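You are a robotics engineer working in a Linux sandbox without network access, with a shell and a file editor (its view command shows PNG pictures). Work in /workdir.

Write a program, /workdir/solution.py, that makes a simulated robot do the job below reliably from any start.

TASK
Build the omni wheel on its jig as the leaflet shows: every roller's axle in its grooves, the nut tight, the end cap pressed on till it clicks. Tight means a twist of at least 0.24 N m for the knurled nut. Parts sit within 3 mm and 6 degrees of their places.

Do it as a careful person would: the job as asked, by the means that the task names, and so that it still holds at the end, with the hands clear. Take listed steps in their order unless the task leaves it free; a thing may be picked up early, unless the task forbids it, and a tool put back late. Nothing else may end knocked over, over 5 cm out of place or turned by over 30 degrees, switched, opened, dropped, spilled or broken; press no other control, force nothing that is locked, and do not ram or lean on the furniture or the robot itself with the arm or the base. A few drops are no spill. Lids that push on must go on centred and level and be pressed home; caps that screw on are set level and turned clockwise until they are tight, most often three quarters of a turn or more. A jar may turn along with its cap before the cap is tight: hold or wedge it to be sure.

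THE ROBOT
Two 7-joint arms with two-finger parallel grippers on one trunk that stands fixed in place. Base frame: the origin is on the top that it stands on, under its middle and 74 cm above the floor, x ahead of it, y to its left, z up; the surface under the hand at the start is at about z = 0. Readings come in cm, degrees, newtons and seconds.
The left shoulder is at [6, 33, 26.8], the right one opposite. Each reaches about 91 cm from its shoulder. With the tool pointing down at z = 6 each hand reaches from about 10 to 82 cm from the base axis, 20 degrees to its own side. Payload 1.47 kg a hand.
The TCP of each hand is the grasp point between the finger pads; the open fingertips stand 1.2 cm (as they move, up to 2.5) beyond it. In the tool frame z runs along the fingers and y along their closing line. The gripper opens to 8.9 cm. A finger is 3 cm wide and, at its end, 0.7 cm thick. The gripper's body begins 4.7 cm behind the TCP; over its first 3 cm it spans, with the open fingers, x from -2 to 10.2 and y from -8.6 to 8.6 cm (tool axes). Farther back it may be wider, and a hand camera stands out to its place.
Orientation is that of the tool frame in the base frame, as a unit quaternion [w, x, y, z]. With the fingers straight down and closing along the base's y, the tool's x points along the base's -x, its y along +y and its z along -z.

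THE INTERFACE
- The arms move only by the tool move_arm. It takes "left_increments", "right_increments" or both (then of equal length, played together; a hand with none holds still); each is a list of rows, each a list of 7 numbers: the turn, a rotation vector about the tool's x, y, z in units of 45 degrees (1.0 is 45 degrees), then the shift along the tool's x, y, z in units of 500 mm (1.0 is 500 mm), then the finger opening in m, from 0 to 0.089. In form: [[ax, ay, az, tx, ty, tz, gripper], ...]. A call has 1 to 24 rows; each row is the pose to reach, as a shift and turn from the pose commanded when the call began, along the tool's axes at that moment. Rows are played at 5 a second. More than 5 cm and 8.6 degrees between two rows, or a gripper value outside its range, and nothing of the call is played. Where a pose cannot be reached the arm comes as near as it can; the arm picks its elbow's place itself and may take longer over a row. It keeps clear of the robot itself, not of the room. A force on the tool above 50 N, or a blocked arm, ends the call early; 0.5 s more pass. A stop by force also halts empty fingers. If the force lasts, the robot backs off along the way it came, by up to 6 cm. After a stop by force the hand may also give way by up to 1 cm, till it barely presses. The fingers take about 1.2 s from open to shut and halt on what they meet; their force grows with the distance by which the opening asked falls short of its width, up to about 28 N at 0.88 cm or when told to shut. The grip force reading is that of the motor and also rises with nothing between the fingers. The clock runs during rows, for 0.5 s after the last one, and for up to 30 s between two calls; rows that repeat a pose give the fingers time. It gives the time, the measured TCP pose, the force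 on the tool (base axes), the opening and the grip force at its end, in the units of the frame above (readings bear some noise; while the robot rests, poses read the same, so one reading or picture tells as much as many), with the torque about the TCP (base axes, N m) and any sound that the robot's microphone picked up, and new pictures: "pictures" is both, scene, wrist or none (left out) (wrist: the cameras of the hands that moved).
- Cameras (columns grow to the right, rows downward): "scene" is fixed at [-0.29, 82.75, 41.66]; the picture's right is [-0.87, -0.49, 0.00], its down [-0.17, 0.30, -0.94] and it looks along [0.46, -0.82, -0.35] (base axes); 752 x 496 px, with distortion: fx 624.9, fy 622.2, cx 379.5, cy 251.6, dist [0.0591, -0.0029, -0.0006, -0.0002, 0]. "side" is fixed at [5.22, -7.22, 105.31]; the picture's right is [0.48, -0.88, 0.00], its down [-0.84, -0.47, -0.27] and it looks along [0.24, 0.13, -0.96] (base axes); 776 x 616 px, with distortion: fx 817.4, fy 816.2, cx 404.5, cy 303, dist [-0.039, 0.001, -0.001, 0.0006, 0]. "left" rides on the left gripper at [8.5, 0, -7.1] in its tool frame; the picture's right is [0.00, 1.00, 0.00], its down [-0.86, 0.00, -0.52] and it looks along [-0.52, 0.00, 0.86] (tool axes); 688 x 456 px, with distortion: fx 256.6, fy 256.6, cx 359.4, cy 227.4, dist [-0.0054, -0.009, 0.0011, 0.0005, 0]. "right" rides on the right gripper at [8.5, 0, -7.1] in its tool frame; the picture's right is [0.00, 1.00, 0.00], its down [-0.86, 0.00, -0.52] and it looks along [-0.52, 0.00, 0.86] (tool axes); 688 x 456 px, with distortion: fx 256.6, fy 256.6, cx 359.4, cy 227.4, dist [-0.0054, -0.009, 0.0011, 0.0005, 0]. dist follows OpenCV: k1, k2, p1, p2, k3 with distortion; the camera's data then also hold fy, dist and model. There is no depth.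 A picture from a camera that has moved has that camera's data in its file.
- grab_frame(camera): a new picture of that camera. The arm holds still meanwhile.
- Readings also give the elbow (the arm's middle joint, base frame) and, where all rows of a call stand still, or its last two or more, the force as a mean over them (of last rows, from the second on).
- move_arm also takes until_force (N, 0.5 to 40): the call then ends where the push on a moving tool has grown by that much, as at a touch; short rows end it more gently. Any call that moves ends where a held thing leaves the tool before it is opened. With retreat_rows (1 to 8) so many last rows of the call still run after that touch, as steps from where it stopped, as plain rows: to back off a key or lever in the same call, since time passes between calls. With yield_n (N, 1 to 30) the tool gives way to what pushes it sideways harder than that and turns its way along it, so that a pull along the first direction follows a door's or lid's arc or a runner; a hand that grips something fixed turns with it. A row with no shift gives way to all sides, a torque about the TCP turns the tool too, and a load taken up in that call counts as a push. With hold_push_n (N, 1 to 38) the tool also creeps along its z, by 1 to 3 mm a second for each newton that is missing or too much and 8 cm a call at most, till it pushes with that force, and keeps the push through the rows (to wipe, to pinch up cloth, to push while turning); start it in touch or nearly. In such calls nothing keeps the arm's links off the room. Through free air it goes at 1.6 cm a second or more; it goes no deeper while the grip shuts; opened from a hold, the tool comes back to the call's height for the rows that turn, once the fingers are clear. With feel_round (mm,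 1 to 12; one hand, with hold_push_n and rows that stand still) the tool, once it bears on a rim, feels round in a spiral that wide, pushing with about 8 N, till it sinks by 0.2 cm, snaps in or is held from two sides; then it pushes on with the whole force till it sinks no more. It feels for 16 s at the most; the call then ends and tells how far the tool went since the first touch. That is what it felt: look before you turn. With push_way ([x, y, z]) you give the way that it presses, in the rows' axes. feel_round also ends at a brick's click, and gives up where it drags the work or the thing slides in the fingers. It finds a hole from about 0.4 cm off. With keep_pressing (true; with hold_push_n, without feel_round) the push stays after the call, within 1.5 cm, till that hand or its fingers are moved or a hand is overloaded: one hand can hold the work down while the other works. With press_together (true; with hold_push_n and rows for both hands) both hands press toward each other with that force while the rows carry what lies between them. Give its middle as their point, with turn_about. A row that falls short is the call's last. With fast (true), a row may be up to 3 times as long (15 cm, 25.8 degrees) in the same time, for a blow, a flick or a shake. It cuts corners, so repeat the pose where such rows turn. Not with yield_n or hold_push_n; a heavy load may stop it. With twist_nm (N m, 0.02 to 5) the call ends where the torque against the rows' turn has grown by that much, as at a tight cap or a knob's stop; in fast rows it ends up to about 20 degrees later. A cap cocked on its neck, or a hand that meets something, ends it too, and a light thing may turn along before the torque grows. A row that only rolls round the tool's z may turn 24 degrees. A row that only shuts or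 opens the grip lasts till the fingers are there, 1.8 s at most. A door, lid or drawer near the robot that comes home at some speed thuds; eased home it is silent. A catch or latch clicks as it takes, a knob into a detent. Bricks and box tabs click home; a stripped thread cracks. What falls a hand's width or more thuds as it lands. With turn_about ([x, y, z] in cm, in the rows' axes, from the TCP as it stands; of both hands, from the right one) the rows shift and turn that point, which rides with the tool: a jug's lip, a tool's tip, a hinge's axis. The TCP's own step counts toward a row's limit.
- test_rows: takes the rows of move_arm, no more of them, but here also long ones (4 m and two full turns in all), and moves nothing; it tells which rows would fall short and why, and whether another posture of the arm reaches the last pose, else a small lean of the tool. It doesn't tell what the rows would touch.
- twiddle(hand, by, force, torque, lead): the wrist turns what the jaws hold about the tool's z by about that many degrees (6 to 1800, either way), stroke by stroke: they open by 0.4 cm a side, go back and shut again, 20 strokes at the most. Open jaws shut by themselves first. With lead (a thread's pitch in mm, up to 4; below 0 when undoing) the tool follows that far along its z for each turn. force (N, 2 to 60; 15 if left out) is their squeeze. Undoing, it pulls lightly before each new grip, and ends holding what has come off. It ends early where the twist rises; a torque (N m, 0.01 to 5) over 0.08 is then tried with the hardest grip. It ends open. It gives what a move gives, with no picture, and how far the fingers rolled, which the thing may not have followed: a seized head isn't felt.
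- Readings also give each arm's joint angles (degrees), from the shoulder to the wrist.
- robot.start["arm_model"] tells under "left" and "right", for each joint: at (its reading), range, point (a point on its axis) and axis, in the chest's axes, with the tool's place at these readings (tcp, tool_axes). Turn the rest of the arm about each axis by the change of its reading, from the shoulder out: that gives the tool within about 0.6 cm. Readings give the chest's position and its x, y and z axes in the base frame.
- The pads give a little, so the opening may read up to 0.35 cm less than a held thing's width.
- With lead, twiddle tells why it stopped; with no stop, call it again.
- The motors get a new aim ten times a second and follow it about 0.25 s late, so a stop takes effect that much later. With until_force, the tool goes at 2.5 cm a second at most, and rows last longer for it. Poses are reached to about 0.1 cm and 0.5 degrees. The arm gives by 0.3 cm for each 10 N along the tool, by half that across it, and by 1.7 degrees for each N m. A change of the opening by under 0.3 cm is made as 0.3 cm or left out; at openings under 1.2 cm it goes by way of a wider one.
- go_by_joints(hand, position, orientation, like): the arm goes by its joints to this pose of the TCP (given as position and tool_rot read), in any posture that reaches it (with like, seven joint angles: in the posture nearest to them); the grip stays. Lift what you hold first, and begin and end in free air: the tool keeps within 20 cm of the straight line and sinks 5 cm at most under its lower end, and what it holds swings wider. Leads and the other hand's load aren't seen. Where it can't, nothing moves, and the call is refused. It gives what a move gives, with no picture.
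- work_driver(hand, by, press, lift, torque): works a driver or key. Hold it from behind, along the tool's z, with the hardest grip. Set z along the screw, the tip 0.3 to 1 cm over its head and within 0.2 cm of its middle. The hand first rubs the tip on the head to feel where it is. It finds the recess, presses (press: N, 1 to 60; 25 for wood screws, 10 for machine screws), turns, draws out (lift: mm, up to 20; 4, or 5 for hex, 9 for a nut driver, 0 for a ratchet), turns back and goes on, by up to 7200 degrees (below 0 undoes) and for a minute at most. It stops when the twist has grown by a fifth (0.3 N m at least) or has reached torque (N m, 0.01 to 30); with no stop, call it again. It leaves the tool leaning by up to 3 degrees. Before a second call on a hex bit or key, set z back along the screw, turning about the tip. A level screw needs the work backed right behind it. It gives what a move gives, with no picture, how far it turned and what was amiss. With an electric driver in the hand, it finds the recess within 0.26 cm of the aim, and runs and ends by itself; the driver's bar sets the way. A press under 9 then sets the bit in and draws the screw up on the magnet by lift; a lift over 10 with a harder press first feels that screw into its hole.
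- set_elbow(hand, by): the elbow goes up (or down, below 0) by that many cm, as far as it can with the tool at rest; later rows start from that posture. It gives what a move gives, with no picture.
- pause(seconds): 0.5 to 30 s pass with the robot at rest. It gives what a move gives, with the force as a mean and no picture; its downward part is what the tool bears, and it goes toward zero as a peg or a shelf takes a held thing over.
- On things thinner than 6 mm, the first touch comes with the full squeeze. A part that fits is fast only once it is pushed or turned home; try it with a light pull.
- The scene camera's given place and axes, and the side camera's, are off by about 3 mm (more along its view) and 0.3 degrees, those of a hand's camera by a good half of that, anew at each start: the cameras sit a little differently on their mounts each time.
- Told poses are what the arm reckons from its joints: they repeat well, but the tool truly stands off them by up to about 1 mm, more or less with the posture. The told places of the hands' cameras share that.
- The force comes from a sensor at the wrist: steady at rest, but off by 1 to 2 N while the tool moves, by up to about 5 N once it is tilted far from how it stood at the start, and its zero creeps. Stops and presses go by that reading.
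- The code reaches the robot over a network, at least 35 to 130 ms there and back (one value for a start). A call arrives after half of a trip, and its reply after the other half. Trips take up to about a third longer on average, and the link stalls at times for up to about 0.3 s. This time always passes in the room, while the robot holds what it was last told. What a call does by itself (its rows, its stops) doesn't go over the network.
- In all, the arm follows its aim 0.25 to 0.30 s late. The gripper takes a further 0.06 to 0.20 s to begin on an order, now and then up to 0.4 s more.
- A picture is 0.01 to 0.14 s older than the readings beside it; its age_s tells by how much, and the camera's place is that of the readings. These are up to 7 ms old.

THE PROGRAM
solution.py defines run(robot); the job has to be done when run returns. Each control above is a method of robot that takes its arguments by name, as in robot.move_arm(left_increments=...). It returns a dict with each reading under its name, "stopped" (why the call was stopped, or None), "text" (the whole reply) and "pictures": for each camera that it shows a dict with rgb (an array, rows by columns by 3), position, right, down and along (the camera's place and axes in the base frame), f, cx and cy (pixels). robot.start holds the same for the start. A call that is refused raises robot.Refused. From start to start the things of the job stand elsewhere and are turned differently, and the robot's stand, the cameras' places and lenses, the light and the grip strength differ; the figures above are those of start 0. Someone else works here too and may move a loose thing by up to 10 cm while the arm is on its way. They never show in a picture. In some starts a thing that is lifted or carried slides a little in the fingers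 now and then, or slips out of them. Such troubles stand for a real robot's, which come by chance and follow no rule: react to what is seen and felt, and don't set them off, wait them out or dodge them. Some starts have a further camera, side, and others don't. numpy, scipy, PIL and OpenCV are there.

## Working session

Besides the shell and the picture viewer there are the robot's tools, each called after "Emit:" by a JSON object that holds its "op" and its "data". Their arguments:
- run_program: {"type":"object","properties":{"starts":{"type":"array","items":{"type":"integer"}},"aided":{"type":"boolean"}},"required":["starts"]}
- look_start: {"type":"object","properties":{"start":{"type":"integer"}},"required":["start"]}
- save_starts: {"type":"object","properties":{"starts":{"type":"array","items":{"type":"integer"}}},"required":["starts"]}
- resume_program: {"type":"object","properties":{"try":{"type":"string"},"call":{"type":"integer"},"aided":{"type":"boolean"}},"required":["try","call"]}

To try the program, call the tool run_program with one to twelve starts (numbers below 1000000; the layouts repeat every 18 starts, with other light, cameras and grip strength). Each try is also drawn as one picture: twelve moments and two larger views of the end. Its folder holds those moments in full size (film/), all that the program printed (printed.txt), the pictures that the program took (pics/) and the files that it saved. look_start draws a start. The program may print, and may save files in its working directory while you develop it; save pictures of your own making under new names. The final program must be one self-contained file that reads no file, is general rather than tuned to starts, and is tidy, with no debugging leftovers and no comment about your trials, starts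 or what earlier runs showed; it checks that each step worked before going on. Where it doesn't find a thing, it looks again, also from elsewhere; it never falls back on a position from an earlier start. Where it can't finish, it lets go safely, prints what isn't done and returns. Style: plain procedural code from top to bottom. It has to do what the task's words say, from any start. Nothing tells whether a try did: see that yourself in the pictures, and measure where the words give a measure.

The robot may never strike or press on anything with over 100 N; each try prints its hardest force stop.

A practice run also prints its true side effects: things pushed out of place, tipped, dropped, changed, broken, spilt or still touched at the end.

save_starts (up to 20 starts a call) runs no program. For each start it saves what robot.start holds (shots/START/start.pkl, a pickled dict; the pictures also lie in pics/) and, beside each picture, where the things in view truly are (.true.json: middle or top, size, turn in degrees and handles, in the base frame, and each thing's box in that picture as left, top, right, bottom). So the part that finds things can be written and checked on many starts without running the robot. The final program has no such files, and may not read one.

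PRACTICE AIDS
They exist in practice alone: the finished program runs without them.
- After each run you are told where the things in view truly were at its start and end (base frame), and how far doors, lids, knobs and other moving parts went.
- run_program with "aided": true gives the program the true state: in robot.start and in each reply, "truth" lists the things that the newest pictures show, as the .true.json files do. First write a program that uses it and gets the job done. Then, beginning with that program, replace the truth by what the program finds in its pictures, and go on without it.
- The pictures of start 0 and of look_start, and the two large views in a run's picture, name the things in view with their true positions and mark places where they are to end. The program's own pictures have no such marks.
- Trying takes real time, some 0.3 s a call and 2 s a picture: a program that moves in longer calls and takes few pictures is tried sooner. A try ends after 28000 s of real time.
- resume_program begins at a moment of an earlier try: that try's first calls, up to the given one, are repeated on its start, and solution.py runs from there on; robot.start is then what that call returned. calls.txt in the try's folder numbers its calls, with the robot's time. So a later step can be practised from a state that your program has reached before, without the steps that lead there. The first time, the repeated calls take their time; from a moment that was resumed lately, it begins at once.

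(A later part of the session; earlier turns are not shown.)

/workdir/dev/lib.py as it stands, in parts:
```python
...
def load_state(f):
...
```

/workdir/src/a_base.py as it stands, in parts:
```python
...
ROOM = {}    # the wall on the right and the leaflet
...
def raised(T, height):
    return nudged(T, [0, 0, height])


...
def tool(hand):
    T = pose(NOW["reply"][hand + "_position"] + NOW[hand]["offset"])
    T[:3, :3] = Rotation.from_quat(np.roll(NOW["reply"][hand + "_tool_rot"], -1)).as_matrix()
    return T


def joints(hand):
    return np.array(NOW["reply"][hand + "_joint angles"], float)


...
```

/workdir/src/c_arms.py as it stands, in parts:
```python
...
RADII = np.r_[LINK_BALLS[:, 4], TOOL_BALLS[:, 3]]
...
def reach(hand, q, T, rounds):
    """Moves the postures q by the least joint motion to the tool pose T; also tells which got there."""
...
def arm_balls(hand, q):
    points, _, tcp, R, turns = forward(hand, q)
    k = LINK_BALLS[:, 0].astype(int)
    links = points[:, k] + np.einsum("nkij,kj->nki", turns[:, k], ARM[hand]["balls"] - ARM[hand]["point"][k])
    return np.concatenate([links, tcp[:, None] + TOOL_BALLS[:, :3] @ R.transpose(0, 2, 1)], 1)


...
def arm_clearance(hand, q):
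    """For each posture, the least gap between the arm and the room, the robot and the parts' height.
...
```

Emit:
{"op": "run_program", "data": {"starts": [37,38,39,40,41,42], "aided": true}}

```text
start 37: the program ran to its end; ended at 1026 s after 545 calls; force stops 0; side effects: none; picture: runs/017_start37/film.png
truly, at the start (base frame, cm): drive hub middle [44.0, 10.7, 4.5], turned -87.0 degrees; inner spider middle [22.5, -14.8, 0.8], turned 34.0 degrees; middle spider middle [40.9, -14.2, 1.5], turned -91.0 degrees; outer spider middle [20.8, -31.8, 0.5], turned -178.0 degrees; clamp washer middle [45.1, 18.3, 1.2], turned -82.0 degrees; roller middle [25.3, 29.6, 2.0], turned -90.0 degrees; roller middle [25.3, 25.0, 2.0], turned -90.0 degrees; roller middle [16.4, 0.9, 1.4], turned -71.0 degrees; roller middle [25.1, 12.3, 1.5], turned 38.0 degrees; roller middle [34.7, 29.7, 2.0], turned -89.0 degrees; roller middle [36.0, 8.1, 1.4], turned 147.0 degrees; roller middle [8.8, 8.6, 1.4], turned 12.0 degrees; roller middle [24.7, 3.3, 2.2], turned 96.0 degrees; knurled nut middle [42.7, 30.3, 0.7], turned -119.0 degrees; end cap middle [39.5, -2.3, 0.8], turned 50.0 degrees; roller holder middle [34.8, 22.8, 1.1], turned -89.0 degrees
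truly, at the end (base frame, cm): drive hub middle [29.0, 0.5, 7.3], turned -95.0 degrees; inner spider middle [29.0, 0.5, 4.2], turned 84.0 degrees; middle spider middle [29.0, 0.5, 6.5], turned -96.0 degrees; outer spider middle [29.0, 0.5, 8.4], turned 174.0 degrees; clamp washer middle [29.1, 0.5, 9.1], turned 14.0 degrees; roller middle [25.3, -2.5, 7.8], turned -141.0 degrees; roller middle [25.9, 4.3, 7.8], turned -51.0 degrees; roller middle [24.2, 1.0, 4.9], turned 174.0 degrees; roller middle [33.9, 0.0, 4.9], turned 174.0 degrees; roller middle [32.1, -3.2, 7.8], turned -51.0 degrees; roller middle [29.6, 5.3, 4.9], turned 84.0 degrees; roller middle [32.8, 3.6, 7.8], turned 39.0 degrees; roller middle [28.5, -4.3, 4.9], turned 84.0 degrees; knurled nut middle [29.0, 0.5, 10.0], turned 177.0 degrees; end cap middle [29.0, 0.5, 11.8], turned 44.0 degrees; roller holder middle [34.8, 22.8, 1.1], turned -89.0 degrees
The wheel is built.

start 38: the program ran to its end; ended at 992 s after 495 calls; force stops 0; side effects: none; picture: runs/017_start38/film.png
truly, at the start (base frame, cm): drive hub middle [12.4, 20.0, 4.5], turned -24.0 degrees; inner spider middle [16.0, -11.1, 0.8], turned -34.0 degrees; middle spider middle [40.5, -9.5, 1.5], turned -90.0 degrees; outer spider middle [24.8, -33.1, 0.5], turned -27.0 degrees; clamp washer middle [42.6, 22.8, 1.2], turned -81.0 degrees; roller middle [33.7, 2.5, 2.2], turned 106.0 degrees; roller middle [42.8, 10.9, 1.4], turned -169.0 degrees; roller middle [15.7, 12.5, 1.4], turned 72.0 degrees; roller middle [22.0, 21.7, 2.0], turned -87.0 degrees; roller middle [38.1, 14.1, 1.4], turned 58.0 degrees; roller middle [34.8, 30.3, 2.0], turned -98.0 degrees; roller middle [25.4, 9.8, 2.2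], turned 147.0 degrees; roller middle [33.6, 21.2, 2.0], turned -98.0 degrees; knurled nut middle [43.0, 35.2, 0.7], turned -97.0 degrees; end cap middle [39.7, 2.6, 0.8], turned -81.0 degrees; washer rest middle [42.6, 22.8, 0.9], turned -81.0 degrees
truly, at the end (base frame, cm): drive hub middle [29.0, 5.5, 7.3], turned -95.0 degrees; inner spider middle [29.0, 5.5, 4.2], turned -6.0 degrees; middle spider middle [29.0, 5.5, 6.5], turned -96.0 degrees; outer spider middle [29.0, 5.5, 8.4], turned -6.0 degrees; clamp washer middle [29.0, 5.4, 9.1], turned -105.0 degrees; roller middle [24.2, 6.0, 4.9], turned 174.0 degrees; roller middle [28.6, 0.7, 4.9], turned 84.0 degrees; roller middle [33.9, 5.0, 4.9], turned -6.0 degrees; roller middle [26.0, 9.3, 7.8], turned -51.0 degrees; roller middle [29.6, 10.3, 4.9], turned 84.0 degrees; roller middle [32.1, 1.7, 7.8], turned 129.0 degrees; roller middle [25.3, 2.5, 7.8], turned 39.0 degrees; roller middle [32.9, 8.5, 7.8], turned -141.0 degrees; knurled nut middle [29.0, 5.5, 10.0], turned 159.0 degrees; end cap middle [29.0, 5.5, 11.8], turned -88.0 degrees; roller holder middle [34.5, 28.0, 1.1], turned -98.0 degrees
The wheel is built.

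start 39: the program ran to its end; ended at 1048 s after 519 calls; force stops 0; side effects: none; picture: runs/017_start39/film.png
truly, at the start (base frame, cm): drive hub middle [42.2, 12.0, 4.5], turned 8.0 degrees; inner spider middle [19.2, -14.8, 0.8], turned -87.0 degrees; middle spider middle [38.1, -7.5, 1.5], turned -75.0 degrees; outer spider middle [37.4, -28.8, 0.5], turned -21.0 degrees; clamp washer middle [44.6, 19.2, 1.2], turned -93.0 degrees; roller middle [24.5, 32.9, 2.0], turned -90.0 degrees; roller middle [15.3, 13.9, 1.4], turned -3.0 degrees; roller middle [24.5, 23.7, 2.0], turned -90.0 degrees; roller middle [21.2, -5.4, 1.4], turned 57.0 degrees; roller middle [34.3, 12.1, 1.8], turned 177.0 degrees; roller middle [35.6, 31.2, 2.0], turned -95.0 degrees; roller middle [14.9, -3.9, 1.4], turned 62.0 degrees; roller middle [24.6, 13.5, 1.4], turned -78.0 degrees; knurled nut middle [44.4, 25.5, 0.7], turned -89.0 degrees; end cap middle [9.1, 15.2, 0.8], turned 89.0 degrees; roller holder middle [35.4, 28.9, 1.1], turned -95.0 degrees
truly, at the end (base frame, cm): drive hub middle [29.0, 5.5, 7.3], turned -3.0 degrees; inner spider middle [29.0, 5.5, 4.2], turned -94.0 degrees; middle spider middle [29.0, 5.5, 6.5], turned -94.0 degrees; outer spider middle [29.0, 5.5, 8.4], turned -4.0 degrees; clamp washer middle [29.0, 5.4, 9.1], turned 156.0 degrees; roller middle [32.3, 1.9, 7.8], turned -49.0 degrees; roller middle [24.1, 5.9, 4.9], turned -4.0 degrees; roller middle [32.7, 8.6, 7.8], turned -139.0 degrees; roller middle [33.8, 5.1, 4.9], turned 176.0 degrees; roller middle [29.4, 10.4, 4.9], turned -94.0 degrees; roller middle [25.3, 2.3, 7.8], turned -139.0 degrees; roller middle [28.7, 0.7, 4.9], turned 86.0 degrees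; roller middle [25.8, 9.1, 7.8], turned -49.0 degrees; knurled nut middle [29.0, 5.5, 10.0], turned -154.0 degrees; end cap middle [29.0, 5.5, 11.8], turned 86.0 degrees; roller holder middle [35.4, 28.9, 1.1], turned -95.0 degrees
The wheel is built.

start 40: the program ran to its end; ended at 1219 s after 758 calls; force stops 0; side effects: none; picture: runs/017_start40/film.png
truly, at the start (base frame, cm): drive hub middle [42.4, 18.7, 4.5], turned -87.0 degrees; inner spider middle [26.3, -11.7, 0.8], turned -93.0 degrees; middle spider middle [40.5, -9.5, 1.5], turned -90.0 degrees; outer spider middle [18.9, -31.0, 0.5], turned 81.0 degrees; clamp washer middle [41.7, 26.4, 1.2], turned -85.0 degrees; roller middle [37.1, 9.5, 1.4], turned -125.0 degrees; roller middle [9.0, 16.2, 1.4], turned -54.0 degrees; roller middle [16.5, 1.4, 1.4], turned -77.0 degrees; roller middle [33.6, -5.2, 1.4], turned 99.0 degrees; roller middle [34.1, 32.0, 2.0], turned -88.0 degrees; roller middle [34.2, 27.4, 2.0], turned -88.0 degrees; roller middle [34.4, 22.8, 2.0], turned -88.0 degrees; roller middle [27.9, 10.4, 2.2], turned 67.0 degrees; knurled nut middle [41.2, 38.0, 0.7], turned -88.0 degrees; end cap middle [16.9, 6.5, 0.8], turned 51.0 degrees; leaflet middle [58.1, 5.0, 13.3], turned -90.0 degrees
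truly, at the end (base frame, cm): drive hub middle [29.0, 5.5, 7.3], turned -95.0 degrees; inner spider middle [29.0, 5.5, 4.2], turned -96.0 degrees; middle spider middle [29.0, 5.5, 6.5], turned -96.0 degrees; outer spider middle [29.0, 5.5, 8.4], turned -96.0 degrees; clamp washer middle [29.1, 5.5, 9.1], turned 47.0 degrees; roller middle [33.9, 5.0, 4.9], turned -6.0 degrees; roller middle [25.3, 2.4, 7.8], turned -141.0 degrees; roller middle [29.5, 10.3, 4.9], turned -96.0 degrees; roller middle [28.6, 0.6, 4.9], turned 84.0 degrees; roller middle [32.1, 1.7, 7.8], turned -51.0 degrees; roller middle [25.9, 9.2, 7.8], turned 129.0 degrees; roller middle [32.8, 8.5, 7.8], turned -141.0 degrees; roller middle [24.2, 5.9, 4.9], turned -5.0 degrees; knurled nut middle [29.0, 5.5, 10.0], turned 161.0 degrees; end cap middle [29.0, 5.5, 11.8], turned 90.0 degrees; roller holder middle [34.3, 25.1, 1.1], turned -88.0 degrees
The wheel is built.

start 41: the program ran to its end; ended at 1104 s after 523 calls; force stops 0; side effects: none; picture: runs/017_start41/film.png
truly, at the start (base frame, cm): drive hub middle [16.4, 4.0, 4.5], turned -76.0 degrees; inner spider middle [20.1, -14.0, 0.8], turned 168.0 degrees; middle spider middle [39.1, -13.6, 1.5], turned -93.0 degrees; outer spider middle [34.1, -35.3, 0.5], turned -95.0 degrees; clamp washer middle [43.7, 21.6, 1.2], turned -121.0 degrees; roller middle [26.2, 35.9, 2.0], turned -100.0 degrees; roller middle [25.4, 31.4, 2.0], turned -100.0 degrees; roller middle [39.5, 10.7, 1.4], turned 15.0 degrees; roller middle [16.3, 12.1, 1.4], turned -127.0 degrees; roller middle [34.5, 32.9, 2.0], turned -90.0 degrees; roller middle [12.0, 22.8, 1.4], turned 169.0 degrees; roller middle [29.3, -2.4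, 1.4], turned 150.0 degrees; roller middle [40.8, -0.7, 1.4], turned 95.0 degrees; knurled nut middle [48.2, 33.1, 0.7], turned -54.0 degrees; end cap middle [19.8, -1.7, 0.8], turned -17.0 degrees; roller holder middle [34.5, 26.0, 1.1], turned -90.0 degrees
truly, at the end (base frame, cm): drive hub middle [29.0, 5.5, 7.3], turned -92.0 degrees; inner spider middle [29.0, 5.5, 4.2], turned 177.0 degrees; middle spider middle [29.0, 5.5, 6.5], turned -93.0 degrees; outer spider middle [29.0, 5.5, 8.4], turned -4.0 degrees; clamp washer middle [29.1, 5.5, 9.1], turned 115.0 degrees; roller middle [32.6, 8.7, 7.8], turned -138.0 degrees; roller middle [25.8, 9.1, 7.8], turned -48.0 degrees; roller middle [28.8, 0.6, 4.9], turned 87.0 degrees; roller middle [24.2, 5.7, 4.9], turned 177.0 degrees; roller middle [32.2, 1.8, 7.8], turned -48.0 degrees; roller middle [33.9, 5.3, 4.9], turned 177.0 degrees; roller middle [25.3, 2.3, 7.8], turned 42.0 degrees; roller middle [29.3, 10.3, 4.9], turned -93.0 degrees; knurled nut middle [29.0, 5.5, 10.0], turned -134.0 degrees; end cap middle [29.0, 5.5, 11.8], turned 24.0 degrees; roller holder middle [34.5, 26.0, 1.1], turned -90.0 degrees
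The wheel is built.

start 42: the program ran to its end; ended at 757 s after 428 calls; force stops 0; side effects: none; picture: runs/017_start42/film.png
truly, at the start (base frame, cm): drive hub middle [41.3, -7.1, 4.5], turned 114.0 degrees; inner spider middle [10.4, -18.4, 0.8], turned -94.0 degrees; middle spider middle [36.2, -20.0, 1.5], turned -110.0 degrees; outer spider middle [32.7, -45.6, 0.5], turned -10.0 degrees; clamp washer middle [44.8, 13.5, 1.2], turned -78.0 degrees; roller middle [12.0, -4.5, 1.4], turned 140.0 degrees; roller middle [24.5, 18.3, 2.0], turned -90.0 degrees; roller middle [36.8, 1.4, 1.4], turned -15.0 degrees; roller middle [25.5, -9.0, 2.2], turned 95.0 degrees; roller middle [33.2, 23.7, 2.0], turned -87.0 degrees; roller middle [14.4, 17.8, 1.4], turned -78.0 degrees; roller middle [33.6, 14.5, 2.0], turned -87.0 degrees; roller middle [14.5, 3.0, 1.4], turned -66.0 degrees; knurled nut middle [42.4, -0.3, 0.7], turned -176.0 degrees; end cap middle [30.7, 2.8, 0.8], turned -69.0 degrees; washer rest middle [44.8, 13.5, 0.9], turned -78.0 degrees
truly, at the end (base frame, cm): drive hub middle [29.0, -4.5, 7.3], turned 89.0 degrees; inner spider middle [29.0, -4.6, 4.2], turned -92.0 degrees; middle spider middle [29.0, -4.6, 6.5], turned -92.0 degrees; outer spider middle [32.7, -45.6, 0.5], turned -10.0 degrees; clamp washer middle [44.8, 13.5, 1.2], turned -78.0 degrees; roller middle [9.5, 24.4, 1.4], turned -98.0 degrees; roller middle [25.7, -1.0, 7.8], turned -46.0 degrees; roller middle [29.2, 0.3, 4.9], turned -92.0 degrees; roller middle [28.9, -9.4, 4.9], turned 88.0 degrees; roller middle [32.3, -8.2, 7.8], turned -47.0 degrees; roller middle [25.5, -7.8, 7.8], turned -137.0 degrees; roller middle [33.9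, -4.7, 4.9], turned -2.0 degrees; roller middle [24.2, -4.4, 4.9], turned -2.0 degrees; knurled nut middle [42.4, -0.3, 0.7], turned -176.0 degrees; end cap middle [44.0, -13.0, 0.8], turned -69.0 degrees; roller holder middle [33.5, 16.8, 1.1], turned -87.0 degrees
Stopped: the roller could not be built in
Not built in: roller, outer spider, washer, nut, cap
```

```bash
cd /workdir && python3 dev/ev.py '017_*' | cut -c1-170; python3 dev/ev.py 017_start42 380 999 | cut -c1-170 | head -50
```

```text
== 017_start37
114 wiggle to 1.48 F [-1.7, 0.8, 5.3] M [0.05, 0.03, 0.0] w 2.18
117 feel to 0.25 F [0.9, -0.2, 1.3] M [-0.02, 0.1, -0.1] w 2.18
126 REFUSED go_by_joints it found no way there; nothing moved
130 travel: detour left [48.8 -8.3 0.3 132.1 -3.8 51.1 -128.2]
306 move_arm stopped=None | right hand out of reach, approached as far as the arm can: row 2 (row 2: the arm would meet the other arm; short by 0.9 cm and 0.0 degrees)
361 move_arm stopped=None | right hand out of reach, approached as far as the arm can: row 3 (row 3: the arm would meet the other arm; short by 0.6 cm and 0.0 degrees)
515 move_arm stopped=stopped in row 4 (left hand): it sank and bears again, or is held from two sides; the commanded pose is now the measured one | the left tool went sin
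   repeats: {'REFUSEDgo_by_jointsitf': 23, 'travel:detourleft[]': 2}
== 017_start38
99 grip [0.08 -0.02 -0.03 -0.45 1.91 1.2] merit 0.47 0 | true-est [-0.06 -0.2 -0.01] dyaw 1.0 tilt 0
469 placed [0.03 0.02 0.03 -0.19 -0.21 14.66] merit 0.74 | true-est [-0.01 0.01 -0.03] dyaw -29.4 tilt 0
488 move_arm stopped=stopped in row 4 (left hand): it sank and bears again, or is held from two sides; the commanded pose is now the measured one | the left tool went sin
   repeats: {}
== 017_start39
76 pick (24.62 13.45 1.37 y11.5 t0.2) -> (24.82 13.57 1.64 y10.6 t5.2) merit 0.06 | true-est [-3.52 -0.07 -0.24] dyaw -38.6 tilt 80
76 LOST roller (24.82 13.57 1.64 y10.6 t5.2)
150 grip [-0. -0. 0.39 0.04 -0.05 0.02] merit 0.70 1 | true-est [-0. 0.02 -0.03] dyaw 0.2 tilt 0
512 move_arm stopped=stopped in row 4 (right hand): it sank and bears again, or is held from two sides; the commanded pose is now the measured one | the right tool went s
   repeats: {}
== 017_start40
135 grip [0.75 0.01 2.26 -0.42 2.1 2.33] merit 0.54 32 | true-est [0.09 0.08 -0.21] dyaw 2.4 tilt 0
146 wiggle to 0.26 F [-0.6, -0.7, 4.8] M [0.13, 0.23, -0.02] w 2.21
430 move_arm stopped=None | left hand out of reach, approached as far as the arm can: row 1 (row 1: the arm would meet the other arm; short by 2.3 cm and 0.0 degrees)
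432 move_arm stopped=None | left hand out of reach, approached as far as the arm can: row 1 (row 1: the arm would meet the other arm; short by 3.0 cm and 0.0 degrees)
433 move_arm stopped=None | left hand out of reach, approached as far as the arm can: row 2 (row 2: the arm would meet the other arm; short by 0.6 cm and 0.0 degrees)
437 REFUSED go_by_joints it found no way there; nothing moved
442 travel: detour left [79.6 40.5 -1.8 54.3 1.3 85.4 114.5]
533 move_arm stopped=stopped in row 4 (left hand): the held thing left the tool; the commanded pose is now the measured one
533 LOST outer spider (29.94 -8.93 12.33 y-44.9 t151.7)
552 grip [-0.01 0.02 0.35 0.1 -0.01 0.09] merit 0.86 0 | true-est [0.01 -0.05 -0.07] dyaw -0.1 tilt 0
624 placed [-0.04 0.02 -0.04 0.38 0.84 16.04] merit 0.69 | true-est [0. -0.03 0.04] dyaw -29.4 tilt 0
643 move_arm stopped=stopped in row 4 (left hand): it sank and bears again, or is held from two sides; the commanded pose is now the measured one | the left tool went sin
   repeats: {'move_armstopped=None|l': 9, 'REFUSEDgo_by_jointsitf': 108, 'travel:detourleft[]': 8}
== 017_start41
118 placed [0. 0.09 0.01 0.06 0.04 -4.] merit 0.59 | true-est [-0.03 -0.05 -0.04] dyaw 1.8 tilt 0
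132 pick (20.20 -14.00 0.00 y78.4 t0.0) -> (19.86 -14.17 0.00 y83.1 t0.0) merit 0.03 | true-est [-0.06 -7.43 -0.03] dyaw -7.1 tilt 0
132 LOST inner spider (19.86 -14.17 0.00 y83.1 t0.0)
349 grip [-0.18 -0.02 0.2 0. -3.84 -0.57] merit 0.50 5 | true-est [-0.13 0.08 0.12] dyaw 1.7 tilt 25
497 placed [-0.02 0.01 0. -0.01 0.9 19.33] merit 0.60 | true-est [-0.02 -0.02 -0.] dyaw 30.1 tilt 0
516 move_arm stopped=stopped in row 4 (left hand): it sank and bears again, or is held from two sides; the commanded pose is now the measured one | the left tool went sin
   repeats: {}
== 017_start42
0 park: no way right True [77.6 -36.3 -48.7 131.7 -27.3 75.7 -137.7]
2 park: no way right False [92. -18.7 -31.3 124.4 -10. 71.9 -114.9]
2 travel: detour left [40.2 -10.2 -12.6 118.8 -2.4 71. -151.5]
134 wiggle to 0.07 F [-0.7, -0.9, 5.4] M [-0.26, 0.05, -0.03] w 2.21
402 go_by_joints stopped=stopped (left hand): the held thing left the tool; the commanded pose is now the measured one | heard: thud | stopped (left hand): the held thing
404 LOST roller (16.99 4.04 7.42 y-90.0 t-0.2)
419 pick (24.73 -8.21 1.74 y129.0 t1.2) -> (24.89 -8.04 1.73 y135.5 t4.7) merit 0.21 | true-est [-0.69 3.64 3.17] dyaw 42.5 tilt 30
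419 LOST roller (24.89 -8.04 1.73 y135.5 t4.7)
   repeats: {'park:nowayrightTrue[]': 6, 'park:nowayrightFalse[]': 15, 'travel:detourleft[]': 2}
== 017_start42
380 grip [-0.05 -0. -0.02 0. -0.42 1.55] merit 0.65 0 | true-est [0.07 -0.24 0.18] dyaw -0.2 tilt 32
380 wheel [-0.05 -0. -0.07] top [-0.05 0. -0.02] | true-est [0.08 -0.11 -0.03] dyaw 0.3 tilt 0
382 miss [0.03 0.04 -0.03 0.25 0.19 0.05]
383 lowered to -0.09 False F [-1.6, 0.2, 2.1] M [0.14, -0.18, -0.05] w 2.73
389 wheel [-0. -0.06 -0.38] top [0. -0.05 -0.71] | true-est [-0.02 -0.16 -0.03] dyaw 0.1 tilt 0
389 placed [-0.09 -0.01 -0.02 -0. 1.59 1.19] merit 0.64 | true-est [0.05 -0.16 0.03] dyaw -1.1 tilt 32
389 turn in seat left roller 7 cost 22 gap 0.13
389 turn in seat right roller 7 cost 22 gap 0.13
389 plan roller (11.95 -4.47 1.22 y49.9 t2.4) cost 58 left (([0. , -0.4, 1.4]), ([90., -15., 0.]), 7.6)
396 pick (11.95 -4.47 1.22 y49.9 t2.4) -> (11.94 -4.47 1.27 y48.4 t2.6) merit 0.70 | true-est [0.06 -0.03 0.13] dyaw 1.6 tilt 0
399 gripped F [-0.7, -0.9, 1.1] M [0.13, -0.13, -0.02] w 5.93 24.2 [-0.01 -0.03 0.03 -0.07 -0.11 0.]
401 turn in seat left roller 7 cost 70 gap -0.32
401 spot [17. 4. 1.39] cost 3
402 go_by_joints stopped=stopped (left hand): the held thing left the tool; the commanded pose is now the measured one | heard: thud | stopped (left hand): the held thing
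402 aim left [-1.85 -5.49 0.62 8.2 2.62 29.67]
404 LOST roller (16.99 4.04 7.42 y-90.0 t-0.2)
411 aim right [-0.07 0.12 0.03 -0.47 -0.12 -0.01]
412 detect roller (26.07 -9.21 1.73 y153.6 t-1.5) score 0.85 merit 0.30
412 detect roller (32.79 -8.96 1.70 y20.0 t0.0) score 0.79 merit 0.12
412 detect roller (24.90 -0.47 1.73 y51.8 t5.6) score 0.75 merit 0.12
412 detect roller (32.40 -11.77 1.61 y26.9 t-0.2) score 0.74 merit 0.00
412 detect roller (26.36 -2.07 1.15 y21.7 t-12.2) score 0.74 merit 0.47
412 detect roller (32.11 -6.86 1.70 y20.4 t-3.5) score 0.62 merit 0.27
412 detect roller (24.73 -8.21 1.74 y129.0 t1.2) score 0.59 merit 0.42
412 plan roller (24.73 -8.21 1.74 y129.0 t1.2) cost 92 left (([-0. , 0.7, 1.3]), ([-90., -30., 0.]), 7.6)
419 pick (24.73 -8.21 1.74 y129.0 t1.2) -> (24.89 -8.04 1.73 y135.5 t4.7) merit 0.21 | true-est [-0.69 3.64 3.17] dyaw 42.5 tilt 30
419 LOST roller (24.89 -8.04 1.73 y135.5 t4.7)
427 detect roller (26.15 -9.08 1.79 y149.4 t-4.5) score 0.77 merit 0.12
427 detect roller (32.74 -8.94 1.69 y14.7 t-11.2) score 0.74 merit 0.18
427 detect roller (25.10 -0.48 1.87 y42.4 t0.6) score 0.68 merit 0.04
427 detect roller (26.62 -2.10 1.82 y11.4 t10.0) score 0.68 merit 0.53
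427 plan roller (26.62 -2.10 1.82 y11.4 t10.0) cost 1000 None None
427 plan roller (26.62 -2.10 1.82 y11.4 t10.0) cost 1000 None None
427 plan roller (26.62 -2.10 1.82 y11.4 t10.0) cost 1000 None None
427 plan roller (26.62 -2.10 1.82 y11.4 t10.0) cost 1000 None None
427 plan roller (26.62 -2.10 1.82 y11.4 t10.0) cost 1000 None None
427 turn in seat left roller 7 cost 24 gap 0.13
427 turn in seat right roller 7 cost 21 gap 0.13
427 plan roller (26.62 -2.10 1.82 y11.4 t10.0) cost 1000 None None
427 turn in seat left roller 7 cost 24 gap 0.13
427 turn in seat right roller 7 cost 21 gap 0.13
427 plan roller (26.62 -2.10 1.82 y11.4 t10.0) cost 1000 None None
427 turn in seat left roller 7 cost 24 gap 0.13
427 turn in seat right roller 7 cost 21 gap 0.13
427 plan roller (26.62 -2.10 1.82 y11.4 t10.0) cost 1000 None None
427 turn in seat left roller 7 cost 24 gap 0.13
427 turn in seat right roller 7 cost 21 gap 0.13
427 plan roller (26.62 -2.10 1.82 y11.4 t10.0) cost 1000 None None
427 turn in seat left roller 7 cost 24 gap 0.13
```

```bash
cd /workdir && grep -H "gripped" runs/01*/log.txt | awk '{for(i=1;i<=NF;i++) if($i=="w" && $(i+1)>5.5) print $1,$(i+1),$(i+2)}'; python3 dev/ev.py 017_start40 415 560 | grep -v -E "REFUSED|turn in|wheel" | cut -c1-200 | head -70; sed -n '398,408p' runs/017_start42/calls.txt | cut -c1-200
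```

```text
runs/010_start0/log.txt:[159 6.45 0.1
runs/011_start16/log.txt:[107 5.92 24.5
runs/011_start16/log.txt:[618 5.92 24.4
runs/011_start7/log.txt:[84 5.91 24.6
runs/011_start8/log.txt:[313 5.92 25.1
runs/011_start8/log.txt:[400 5.92 23.0
runs/017_start42/log.txt:[399 5.93 24.2
== 017_start40
417 grip [-0.02 0. 0.02 -0. -0.34 0.17] merit 0.67 0 | true-est [0.03 -0.03 -0.] dyaw -0.2 tilt 22
419 miss [-0.02 0.03 -0.05 -0.05 -0.16 -0.07]
420 lowered to 0.02 True F [-0.8, -0.4, 1.3] M [0.11, 0.0, 0.0] w 2.76
426 placed [-0.1 -0.03 0.05 -0. 0.23 0.3] merit 0.69 | true-est [0.06 0.04 -0.04] dyaw -0.5 tilt 20
426 plan outer spider (18.88 -31.06 0.00 y81.4 t0.0) cost 31 left (([0. , 0. , 2.5]), ([135., 0., 0.]), 6.44)
427 go over: making room left 25 0
430 move_arm stopped=None | left hand out of reach, approached as far as the arm can: row 1 (row 1: the arm would meet the other arm; short by 2.3 cm and 0.0 degrees)
430 aim left [0.03 -0.04 11.87 0.22 0.07 0.08]
431 pick (18.88 -31.06 0.00 y81.4 t0.0) -> (18.91 -31.02 0.00 y81.4 t0.0) merit 0.86 | true-est [-0.01 0.02 0.06] dyaw -0.4 tilt 0
432 move_arm stopped=None | left hand out of reach, approached as far as the arm can: row 1 (row 1: the arm would meet the other arm; short by 3.0 cm and 0.0 degrees)
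432 aim left [0. -0.08 14.89 0.22 0.07 0.11]
433 move_arm stopped=None | left hand out of reach, approached as far as the arm can: row 2 (row 2: the arm would meet the other arm; short by 0.6 cm and 0.0 degrees)
433 aim left [0. -0.03 7.2 0.09 0.03 0.05]
434 gripped F [0.3, -0.2, 0.4] M [0.03, 0.06, 0.02] w 3.72 0.1 [0. -0.08 17.39 0.22 0.07 0.11]
437 plan outer spider (18.91 -31.02 0.00 y81.4 t0.0) cost 39 left (([-0. , -0. , 2.5]), ([45., 0., 0.]), 6.44)
437 go over: making room left 25 25
442 travel: detour left [79.6 40.5 -1.8 54.3 1.3 85.4 114.5]
443 go over: making room left 25 25
448 travel: detour left [-29.9 -43.5 16.9 134.6 11.5 87.7 162.]
449 go over: making room left 25 25
454 plan outer spider (18.91 -31.02 0.00 y81.4 t0.0) cost 39 left (([-0. , -0. , 2.5]), ([-135., 0., 0.]), 6.44)
454 go over: making room left 20 20
459 travel: detour left [52.2 -13.5 1.6 119.3 0.4 74.3 -126.3]
460 go over: making room left 20 20
465 travel: detour left [38.8 -48.3 -26.9 134. -19.9 91. -160.2]
466 go over: making room left 20 20
471 plan outer spider (18.91 -31.02 0.00 y81.4 t0.0) cost 57 left (([-0. , -0. , 2.5]), ([135., 0., 0.]), 6.44)
473 move_arm stopped=None | left hand out of reach, approached as far as the arm can: row 1 (row 1: the arm would meet the other arm; short by 2.1 cm and 0.0 degrees)
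473 aim left [0.02 0.01 11.78 0.18 -0.18 -0.11]
474 pick (18.91 -31.02 0.00 y81.4 t0.0) -> (18.89 -31.01 0.00 y81.3 t0.0) merit 0.87 | true-est [0.01 0.01 0.06] dyaw -0.3 tilt 0
475 move_arm stopped=None | left hand out of reach, approached as far as the arm can: row 1 (row 1: the arm would meet the other arm; short by 3.0 cm and 0.0 degrees)
475 aim left [0.04 -0. 14.77 0.14 -0.07 -0.08]
476 move_arm stopped=None | left hand out of reach, approached as far as the arm can: row 2 (row 2: the arm would meet the other arm; short by 0.5 cm and 0.0 degrees)
476 aim left [0.01 -0. 7.02 0.06 -0.03 -0.03]
477 gripped F [-0.3, -0.6, 0.3] M [0.09, -0.03, 0.03] w 3.72 0.1 [0.04 -0. 17.14 0.14 -0.07 -0.08]
480 plan outer spider (18.89 -31.01 0.00 y81.3 t0.0) cost 64 left (([0. , -0. , 2.5]), ([45., 0., 0.]), 6.44)
480 go over: making room left 25 25
485 travel: detour left [78.6 40.4 0. 54.8 -0.1 85. 114.9]
486 go over: making room left 25 25
491 travel: detour left [-30.1 -43.3 17. 134.4 11.6 87.8 162.1]
492 go over: making room left 25 25
497 plan outer spider (18.89 -31.01 0.00 y81.3 t0.0) cost 65 left (([0. , -0. , 2.5]), ([-135., 0., 0.]), 6.44)
497 go over: making room left 20 20
502 travel: detour left [53. -13.6 0.8 119.3 0.2 74.5 -126.]
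503 go over: making room left 20 20
508 travel: detour left [38.6 -48.1 -26.9 133.8 -19.5 91. -160.7]
509 aim left [-0.03 -0.18 -0.05 0.46 0. 0.]
509 go over: making room left 20 20
514 plan outer spider (18.89 -31.01 0.00 y81.3 t0.0) cost 82 left (([0. , -0. , 2.5]), ([135., 0., 0.]), 6.44)
516 move_arm stopped=None | left hand out of reach, approached as far as the arm can: row 1 (row 1: the arm would meet the other arm; short by 2.1 cm and 0.0 degrees)
516 aim left [0.05 -0.02 11.73 0.22 0.07 -0.08]
517 pick (18.89 -31.01 0.00 y81.3 t0.0) -> (18.92 -31.02 0.00 y81.4 t0.0) merit 0.87 | true-est [-0.02 0.02 0.06] dyaw -0.4 tilt 0
518 move_arm stopped=None | left hand out of reach, approached as far as the arm can: row 1 (row 1: the arm would meet the other arm; short by 3.0 cm and 0.0 degrees)
518 aim left [0.01 -0.01 14.73 0.22 0.07 -0.11]
519 move_arm stopped=None | left hand out of reach, approached as far as the arm can: row 1 (row 1: the arm would meet the other arm; short by 0.3 cm and 0.0 degrees)
519 aim left [0.01 -0. 7.13 0.09 0.03 -0.04]
520 gripped F [-0.2, -0.4, 0.5] M [0.04, -0.03, 0.03] w 3.72 0.1 [0. -0.01 17.22 0.22 0.07 -0.11]
523 plan outer spider (18.92 -31.02 0.00 y81.4 t0.0) cost 78 left (([-0. , 0. , 2.9]), ([135., -28., 0.]), 5.58)
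526 pick (18.92 -31.02 0.00 y81.4 t0.0) -> (18.87 -31.09 0.00 y81.4 t0.0) merit 0.87 | true-est [0.03 0.09 0.06] dyaw -0.4 tilt 0
529 gripped F [0.6, 0.1, 1.2] M [0.09, 0.03, -0.02] w 4.01 27.8 [-0.02 0. 0.08 -0.08 -0.01 -0.11]
531 spot [30. -9. 0.] cost 3
533 move_arm stopped=stopped in row 4 (left hand): the held thing left the tool; the commanded pose is now the measured one
533 LOST outer spider (29.94 -8.93 12.33 y-44.9 t151.7)
541 detect outer spider (28.89 -10.51 0.00 y5.9 t0.0) score 1.65 merit 0.87
541 in the way? outer spider (28.89 -10.51 0.00 y5.9 t0.0) 0 0
541 plan outer spider (28.89 -10.51 0.00 y5.9 t0.0) cost 8 right (([0. , 0. , 2.5]), ([-45., 0., 0.]), 6.44)
544 pick (28.89 -10.51 0.00 y5.9 t0.0) -> (28.90 -10.47 -0.00 y5.8 t0.0) merit 0.93 | true-est [0. -0.03 0.06] dyaw 0.2 tilt 0
547 gripped F [-0.5, -1.0, 1.6] M [0.12, -0.02, -0.03] w 4.75 27.3 [0.02 -0.02 0.05 -0.15 -0.07 -0.11]
552 grip [-0.01 0.02 0.35 0.1 -0.01 0.09] merit 0.86 0 | true-est [0.01 -0.05 -0.07] dyaw -0.1 tilt 0
398 677.4 s move_arm
399 679.2 s move_arm
400 680.6 s move_arm
401 682.4 s move_arm
402 684.2 s go_by_joints
403 685.8 s go_by_joints
404 691.4 s move_arm
405 693.0 s move_arm
406 696.3 s go_by_joints
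407 696.4 s grab_frame
408 697.8 s go_by_joints
```

View /workdir/runs/017_start42/film.png

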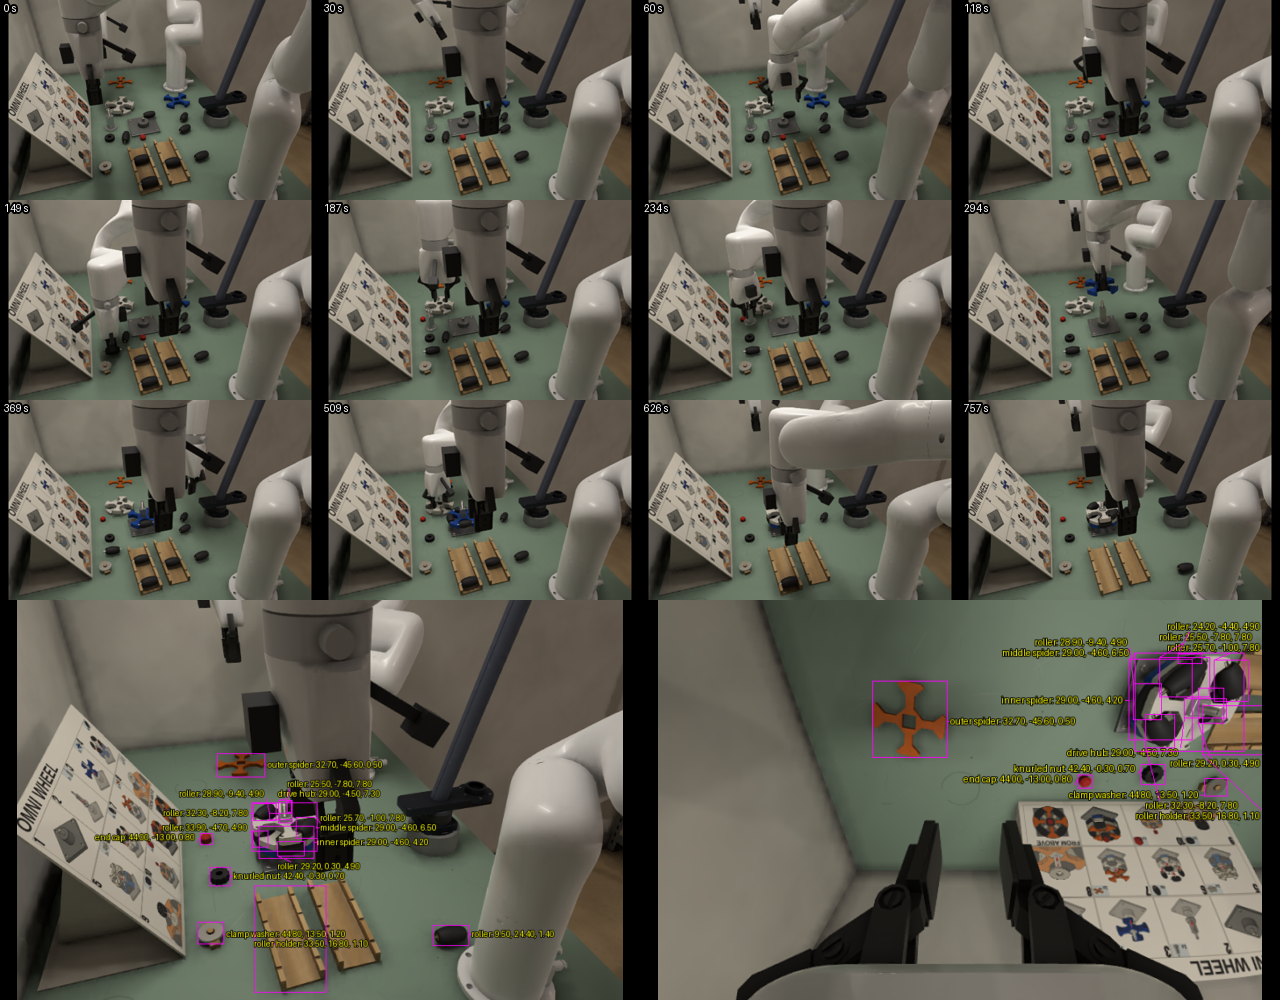

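```bash
cd /workdir && ls runs/017_start40/c4* runs/017_start40/c5*; cat > /tmp/t.py <<'E'
exec(open('/workdir/dev/lib.py').read())
for f in ('017_start40/c437.pkl','017_start37/c123.pkl'):
    try: load_state(f)
    except Exception as e: print(e); continue
    print(ROOM['wall'],joints('left'),joints('right'),tool('left')[:3,3],tool('right')[:3,3])
for f in ('017_start40/d431_pick.pkl','017_start40/d474_pick.pkl','017_start40/d526_pick.pkl'):
    load_state(f)
    print(joints('left'),joints('right'),tool('left')[:3,3],tool('right')[:3,3])
    q=joints('left')[None]
    for dz in (0,1,3,8,17):
        q,ok=reach('left',q,raised(tool('left'),-dz),10)
        A,B=arm_balls('left',q)[0],arm_balls('right',joints('right')[None])[0]
        D=norm(A[:,None]-B,axis=-1)-RADII-RADII[:,None]; i,j=np.unravel_index(D.argmin(),D.shape)
        print('  ',dz,'%.1f'%D.min(),i,j,A[i],B[j],'room %.1f'%arm_clearance('left',q)[0])
E
python3 /tmp/t.py; python3 dev/ev.py 017_start37 120 140 | cut -c1-150 | uniq -c| head -20;  python3 dev/ev.py 017_start37 296 310 | cut -c1-150
```

```text
runs/017_start40/c426.pkl
runs/017_start40/c437.pkl
runs/017_start40/c454.pkl
runs/017_start40/c471.pkl
runs/017_start40/c480.pkl
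runs/017_start40/c497.pkl
runs/017_start40/c514.pkl
runs/017_start40/c523.pkl
runs/017_start40/c541.pkl
runs/017_start40/c564.pkl
runs/017_start40/c591.pkl
runs/017_start40/c595.pkl
-54.4 [ 79.5  40.4  -1.8  54.4   1.3  85.3 114.5] [  25.7  -46.3   -4.1   92.   -16.7   96.  -165.6] [ 18.88 -31.04  25.86] [ 29.98 -32.98  66.  ]
[Errno 2] No such file or directory: '/workdir/runs/017_start37/c123.pkl'
[ 79.8  39.8  -2.   65.3   1.4  75.1 114.4] [  25.7  -46.3   -4.1   92.   -16.7   96.  -165.6] [ 18.91 -31.1   19.85] [ 29.98 -32.98  66.  ]
   0 5.9 22 0 [ 16.24 -27.51  25.87] [  2.95 -26.7   26.79] room 3.1
   1 6.0 22 0 [ 16.24 -27.51  24.87] [  2.95 -26.7   26.79] room 2.8
   3 6.5 22 0 [ 16.24 -27.51  22.87] [  2.95 -26.7   26.79] room 2.6
   8 7.1 16 0 [ 18.93 -31.15  25.85] [  2.95 -26.7   26.79] room 2.6
   17 5.2 13 0 [ 17.32 -23.79  27.61] [  2.95 -26.7   26.79] room 2.6
[ 78.7  39.5  -0.1  65.9  -0.1  74.7 114.9] [  25.7  -46.3   -4.1   92.   -16.7   96.  -165.5] [ 18.93 -31.01  19.76] [ 29.98 -32.98  66.  ]
   0 6.0 22 0 [ 16.25 -27.4   25.76] [  2.95 -26.7   26.79] room 3.0
   1 6.1 22 0 [ 16.25 -27.4   24.76] [  2.95 -26.7   26.79] room 2.8
   3 6.5 22 0 [ 16.25 -27.4   22.76] [  2.95 -26.7   26.79] room 2.6
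   8 7.0 16 0 [ 18.88 -31.06  25.76] [  2.95 -26.7   26.79] room 2.6
   17 5.3 13 0 [ 17.37 -23.65  27.51] [  2.95 -26.7   26.79] room 2.6
[65.4 39.   5.  91.4 33.7 47.  82.5] [  25.8  -46.3   -4.1   91.9  -16.7   96.  -165.5] [ 20.92 -29.54   7.86] [ 29.98 -32.98  66.  ]
   0 13.7 20 0 [ 22.24 -28.59  18.33] [  2.94 -26.71  26.79] room 7.6
   1 14.1 20 0 [ 22.24 -28.59  17.33] [  2.94 -26.71  26.79] room 7.6
   3 14.5 13 0 [ 25.05 -17.28  27.26] [  2.94 -26.71  26.79] room 7.4
   8 14.6 13 0 [ 24.81 -17.55  22.45] [  2.94 -26.71  26.79] room 2.4
   17 17.0 10 0 [ 23.56 -10.6   22.57] [  2.94 -26.71  26.79] room -6.6
      1 == 017_start37
      1 124 wheel [0.01 0.04 -0.05] top [0.01 0.04 -0.05]
      1 124 placed [-0. 0.06 0.13 0.38 -0.29 0.45] merit 0.67 | true-est [0.01 -0.07 -0.16] dyaw -0.1 tilt 0
      1 124 turn in seat left inner spider 0 cost 32 gap -0.06
      1 124 turn in seat right inner spider 0 cost 35 gap -0.06
      1 124 plan inner spider (22.49 -14.82 0.00 y33.6 t0.0) cost 9 left (([-0. , -0. , 2.8]), ([0., 0., -0.]), 6.44)
      1 125 go over: making room left 25 0
      1 126 REFUSED go_by_joints it found no way there; nothing moved
      1 127 REFUSED go_by_joints it found no way there; nothing moved
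      1 128 REFUSED go_by_joints it found no way there; nothing moved
      1 129 REFUSED go_by_joints it found no way there; nothing moved
      1 130 REFUSED go_by_joints it found no way there; nothing moved
      1 130 travel: detour left [48.8 -8.3 0.3 132.1 -3.8 51.1 -128.2]
      4 131 REFUSED go_by_joints it found no way there; nothing moved
      1 131 go over: making room left 25 25
      1 132 REFUSED go_by_joints it found no way there; nothing moved
      1 133 REFUSED go_by_joints it found no way there; nothing moved
      1 134 REFUSED go_by_joints it found no way there; nothing moved
      1 135 REFUSED go_by_joints it found no way there; nothing moved
      1 136 REFUSED go_by_joints it found no way there; nothing moved
== 017_start37
301 wheel [-0.01 0.01 0.07] top [-0. 0.01 0.02] | true-est [-0.02 -0.01 -0.03] dyaw -0.2 tilt 0
301 placed [0.04 0.01 0.08 0.25 0.29 -0.1] merit 0.84 | true-est [-0.09 -0.03 -0.11] dyaw -0.1 tilt 0
301 turn in seat left roller 4 cost 21 gap 0.13
301 turn in seat right roller 4 cost 23 gap 0.13
301 plan roller (8.72 8.69 1.29 y105.2 t-5.7) cost 12 right (([-0. , 0. , 1.8]), ([-0., 0., 0.]), 4.35)
306 move_arm stopped=None | right hand out of reach, approached as far as the arm can: row 2 (row 2: the arm would meet the other arm; short by 0.9 cm
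306 aim right [-1.56 -2.88 -0.48 -0.19 -0.25 -0.07]
309 pick (8.72 8.69 1.29 y105.2 t-5.7) -> (8.77 8.60 1.38 y102.6 t-0.6) merit 0.69 | true-est [0.03 -0. 0.02] dyaw -0.6 tilt 0
   repeats: {}
```

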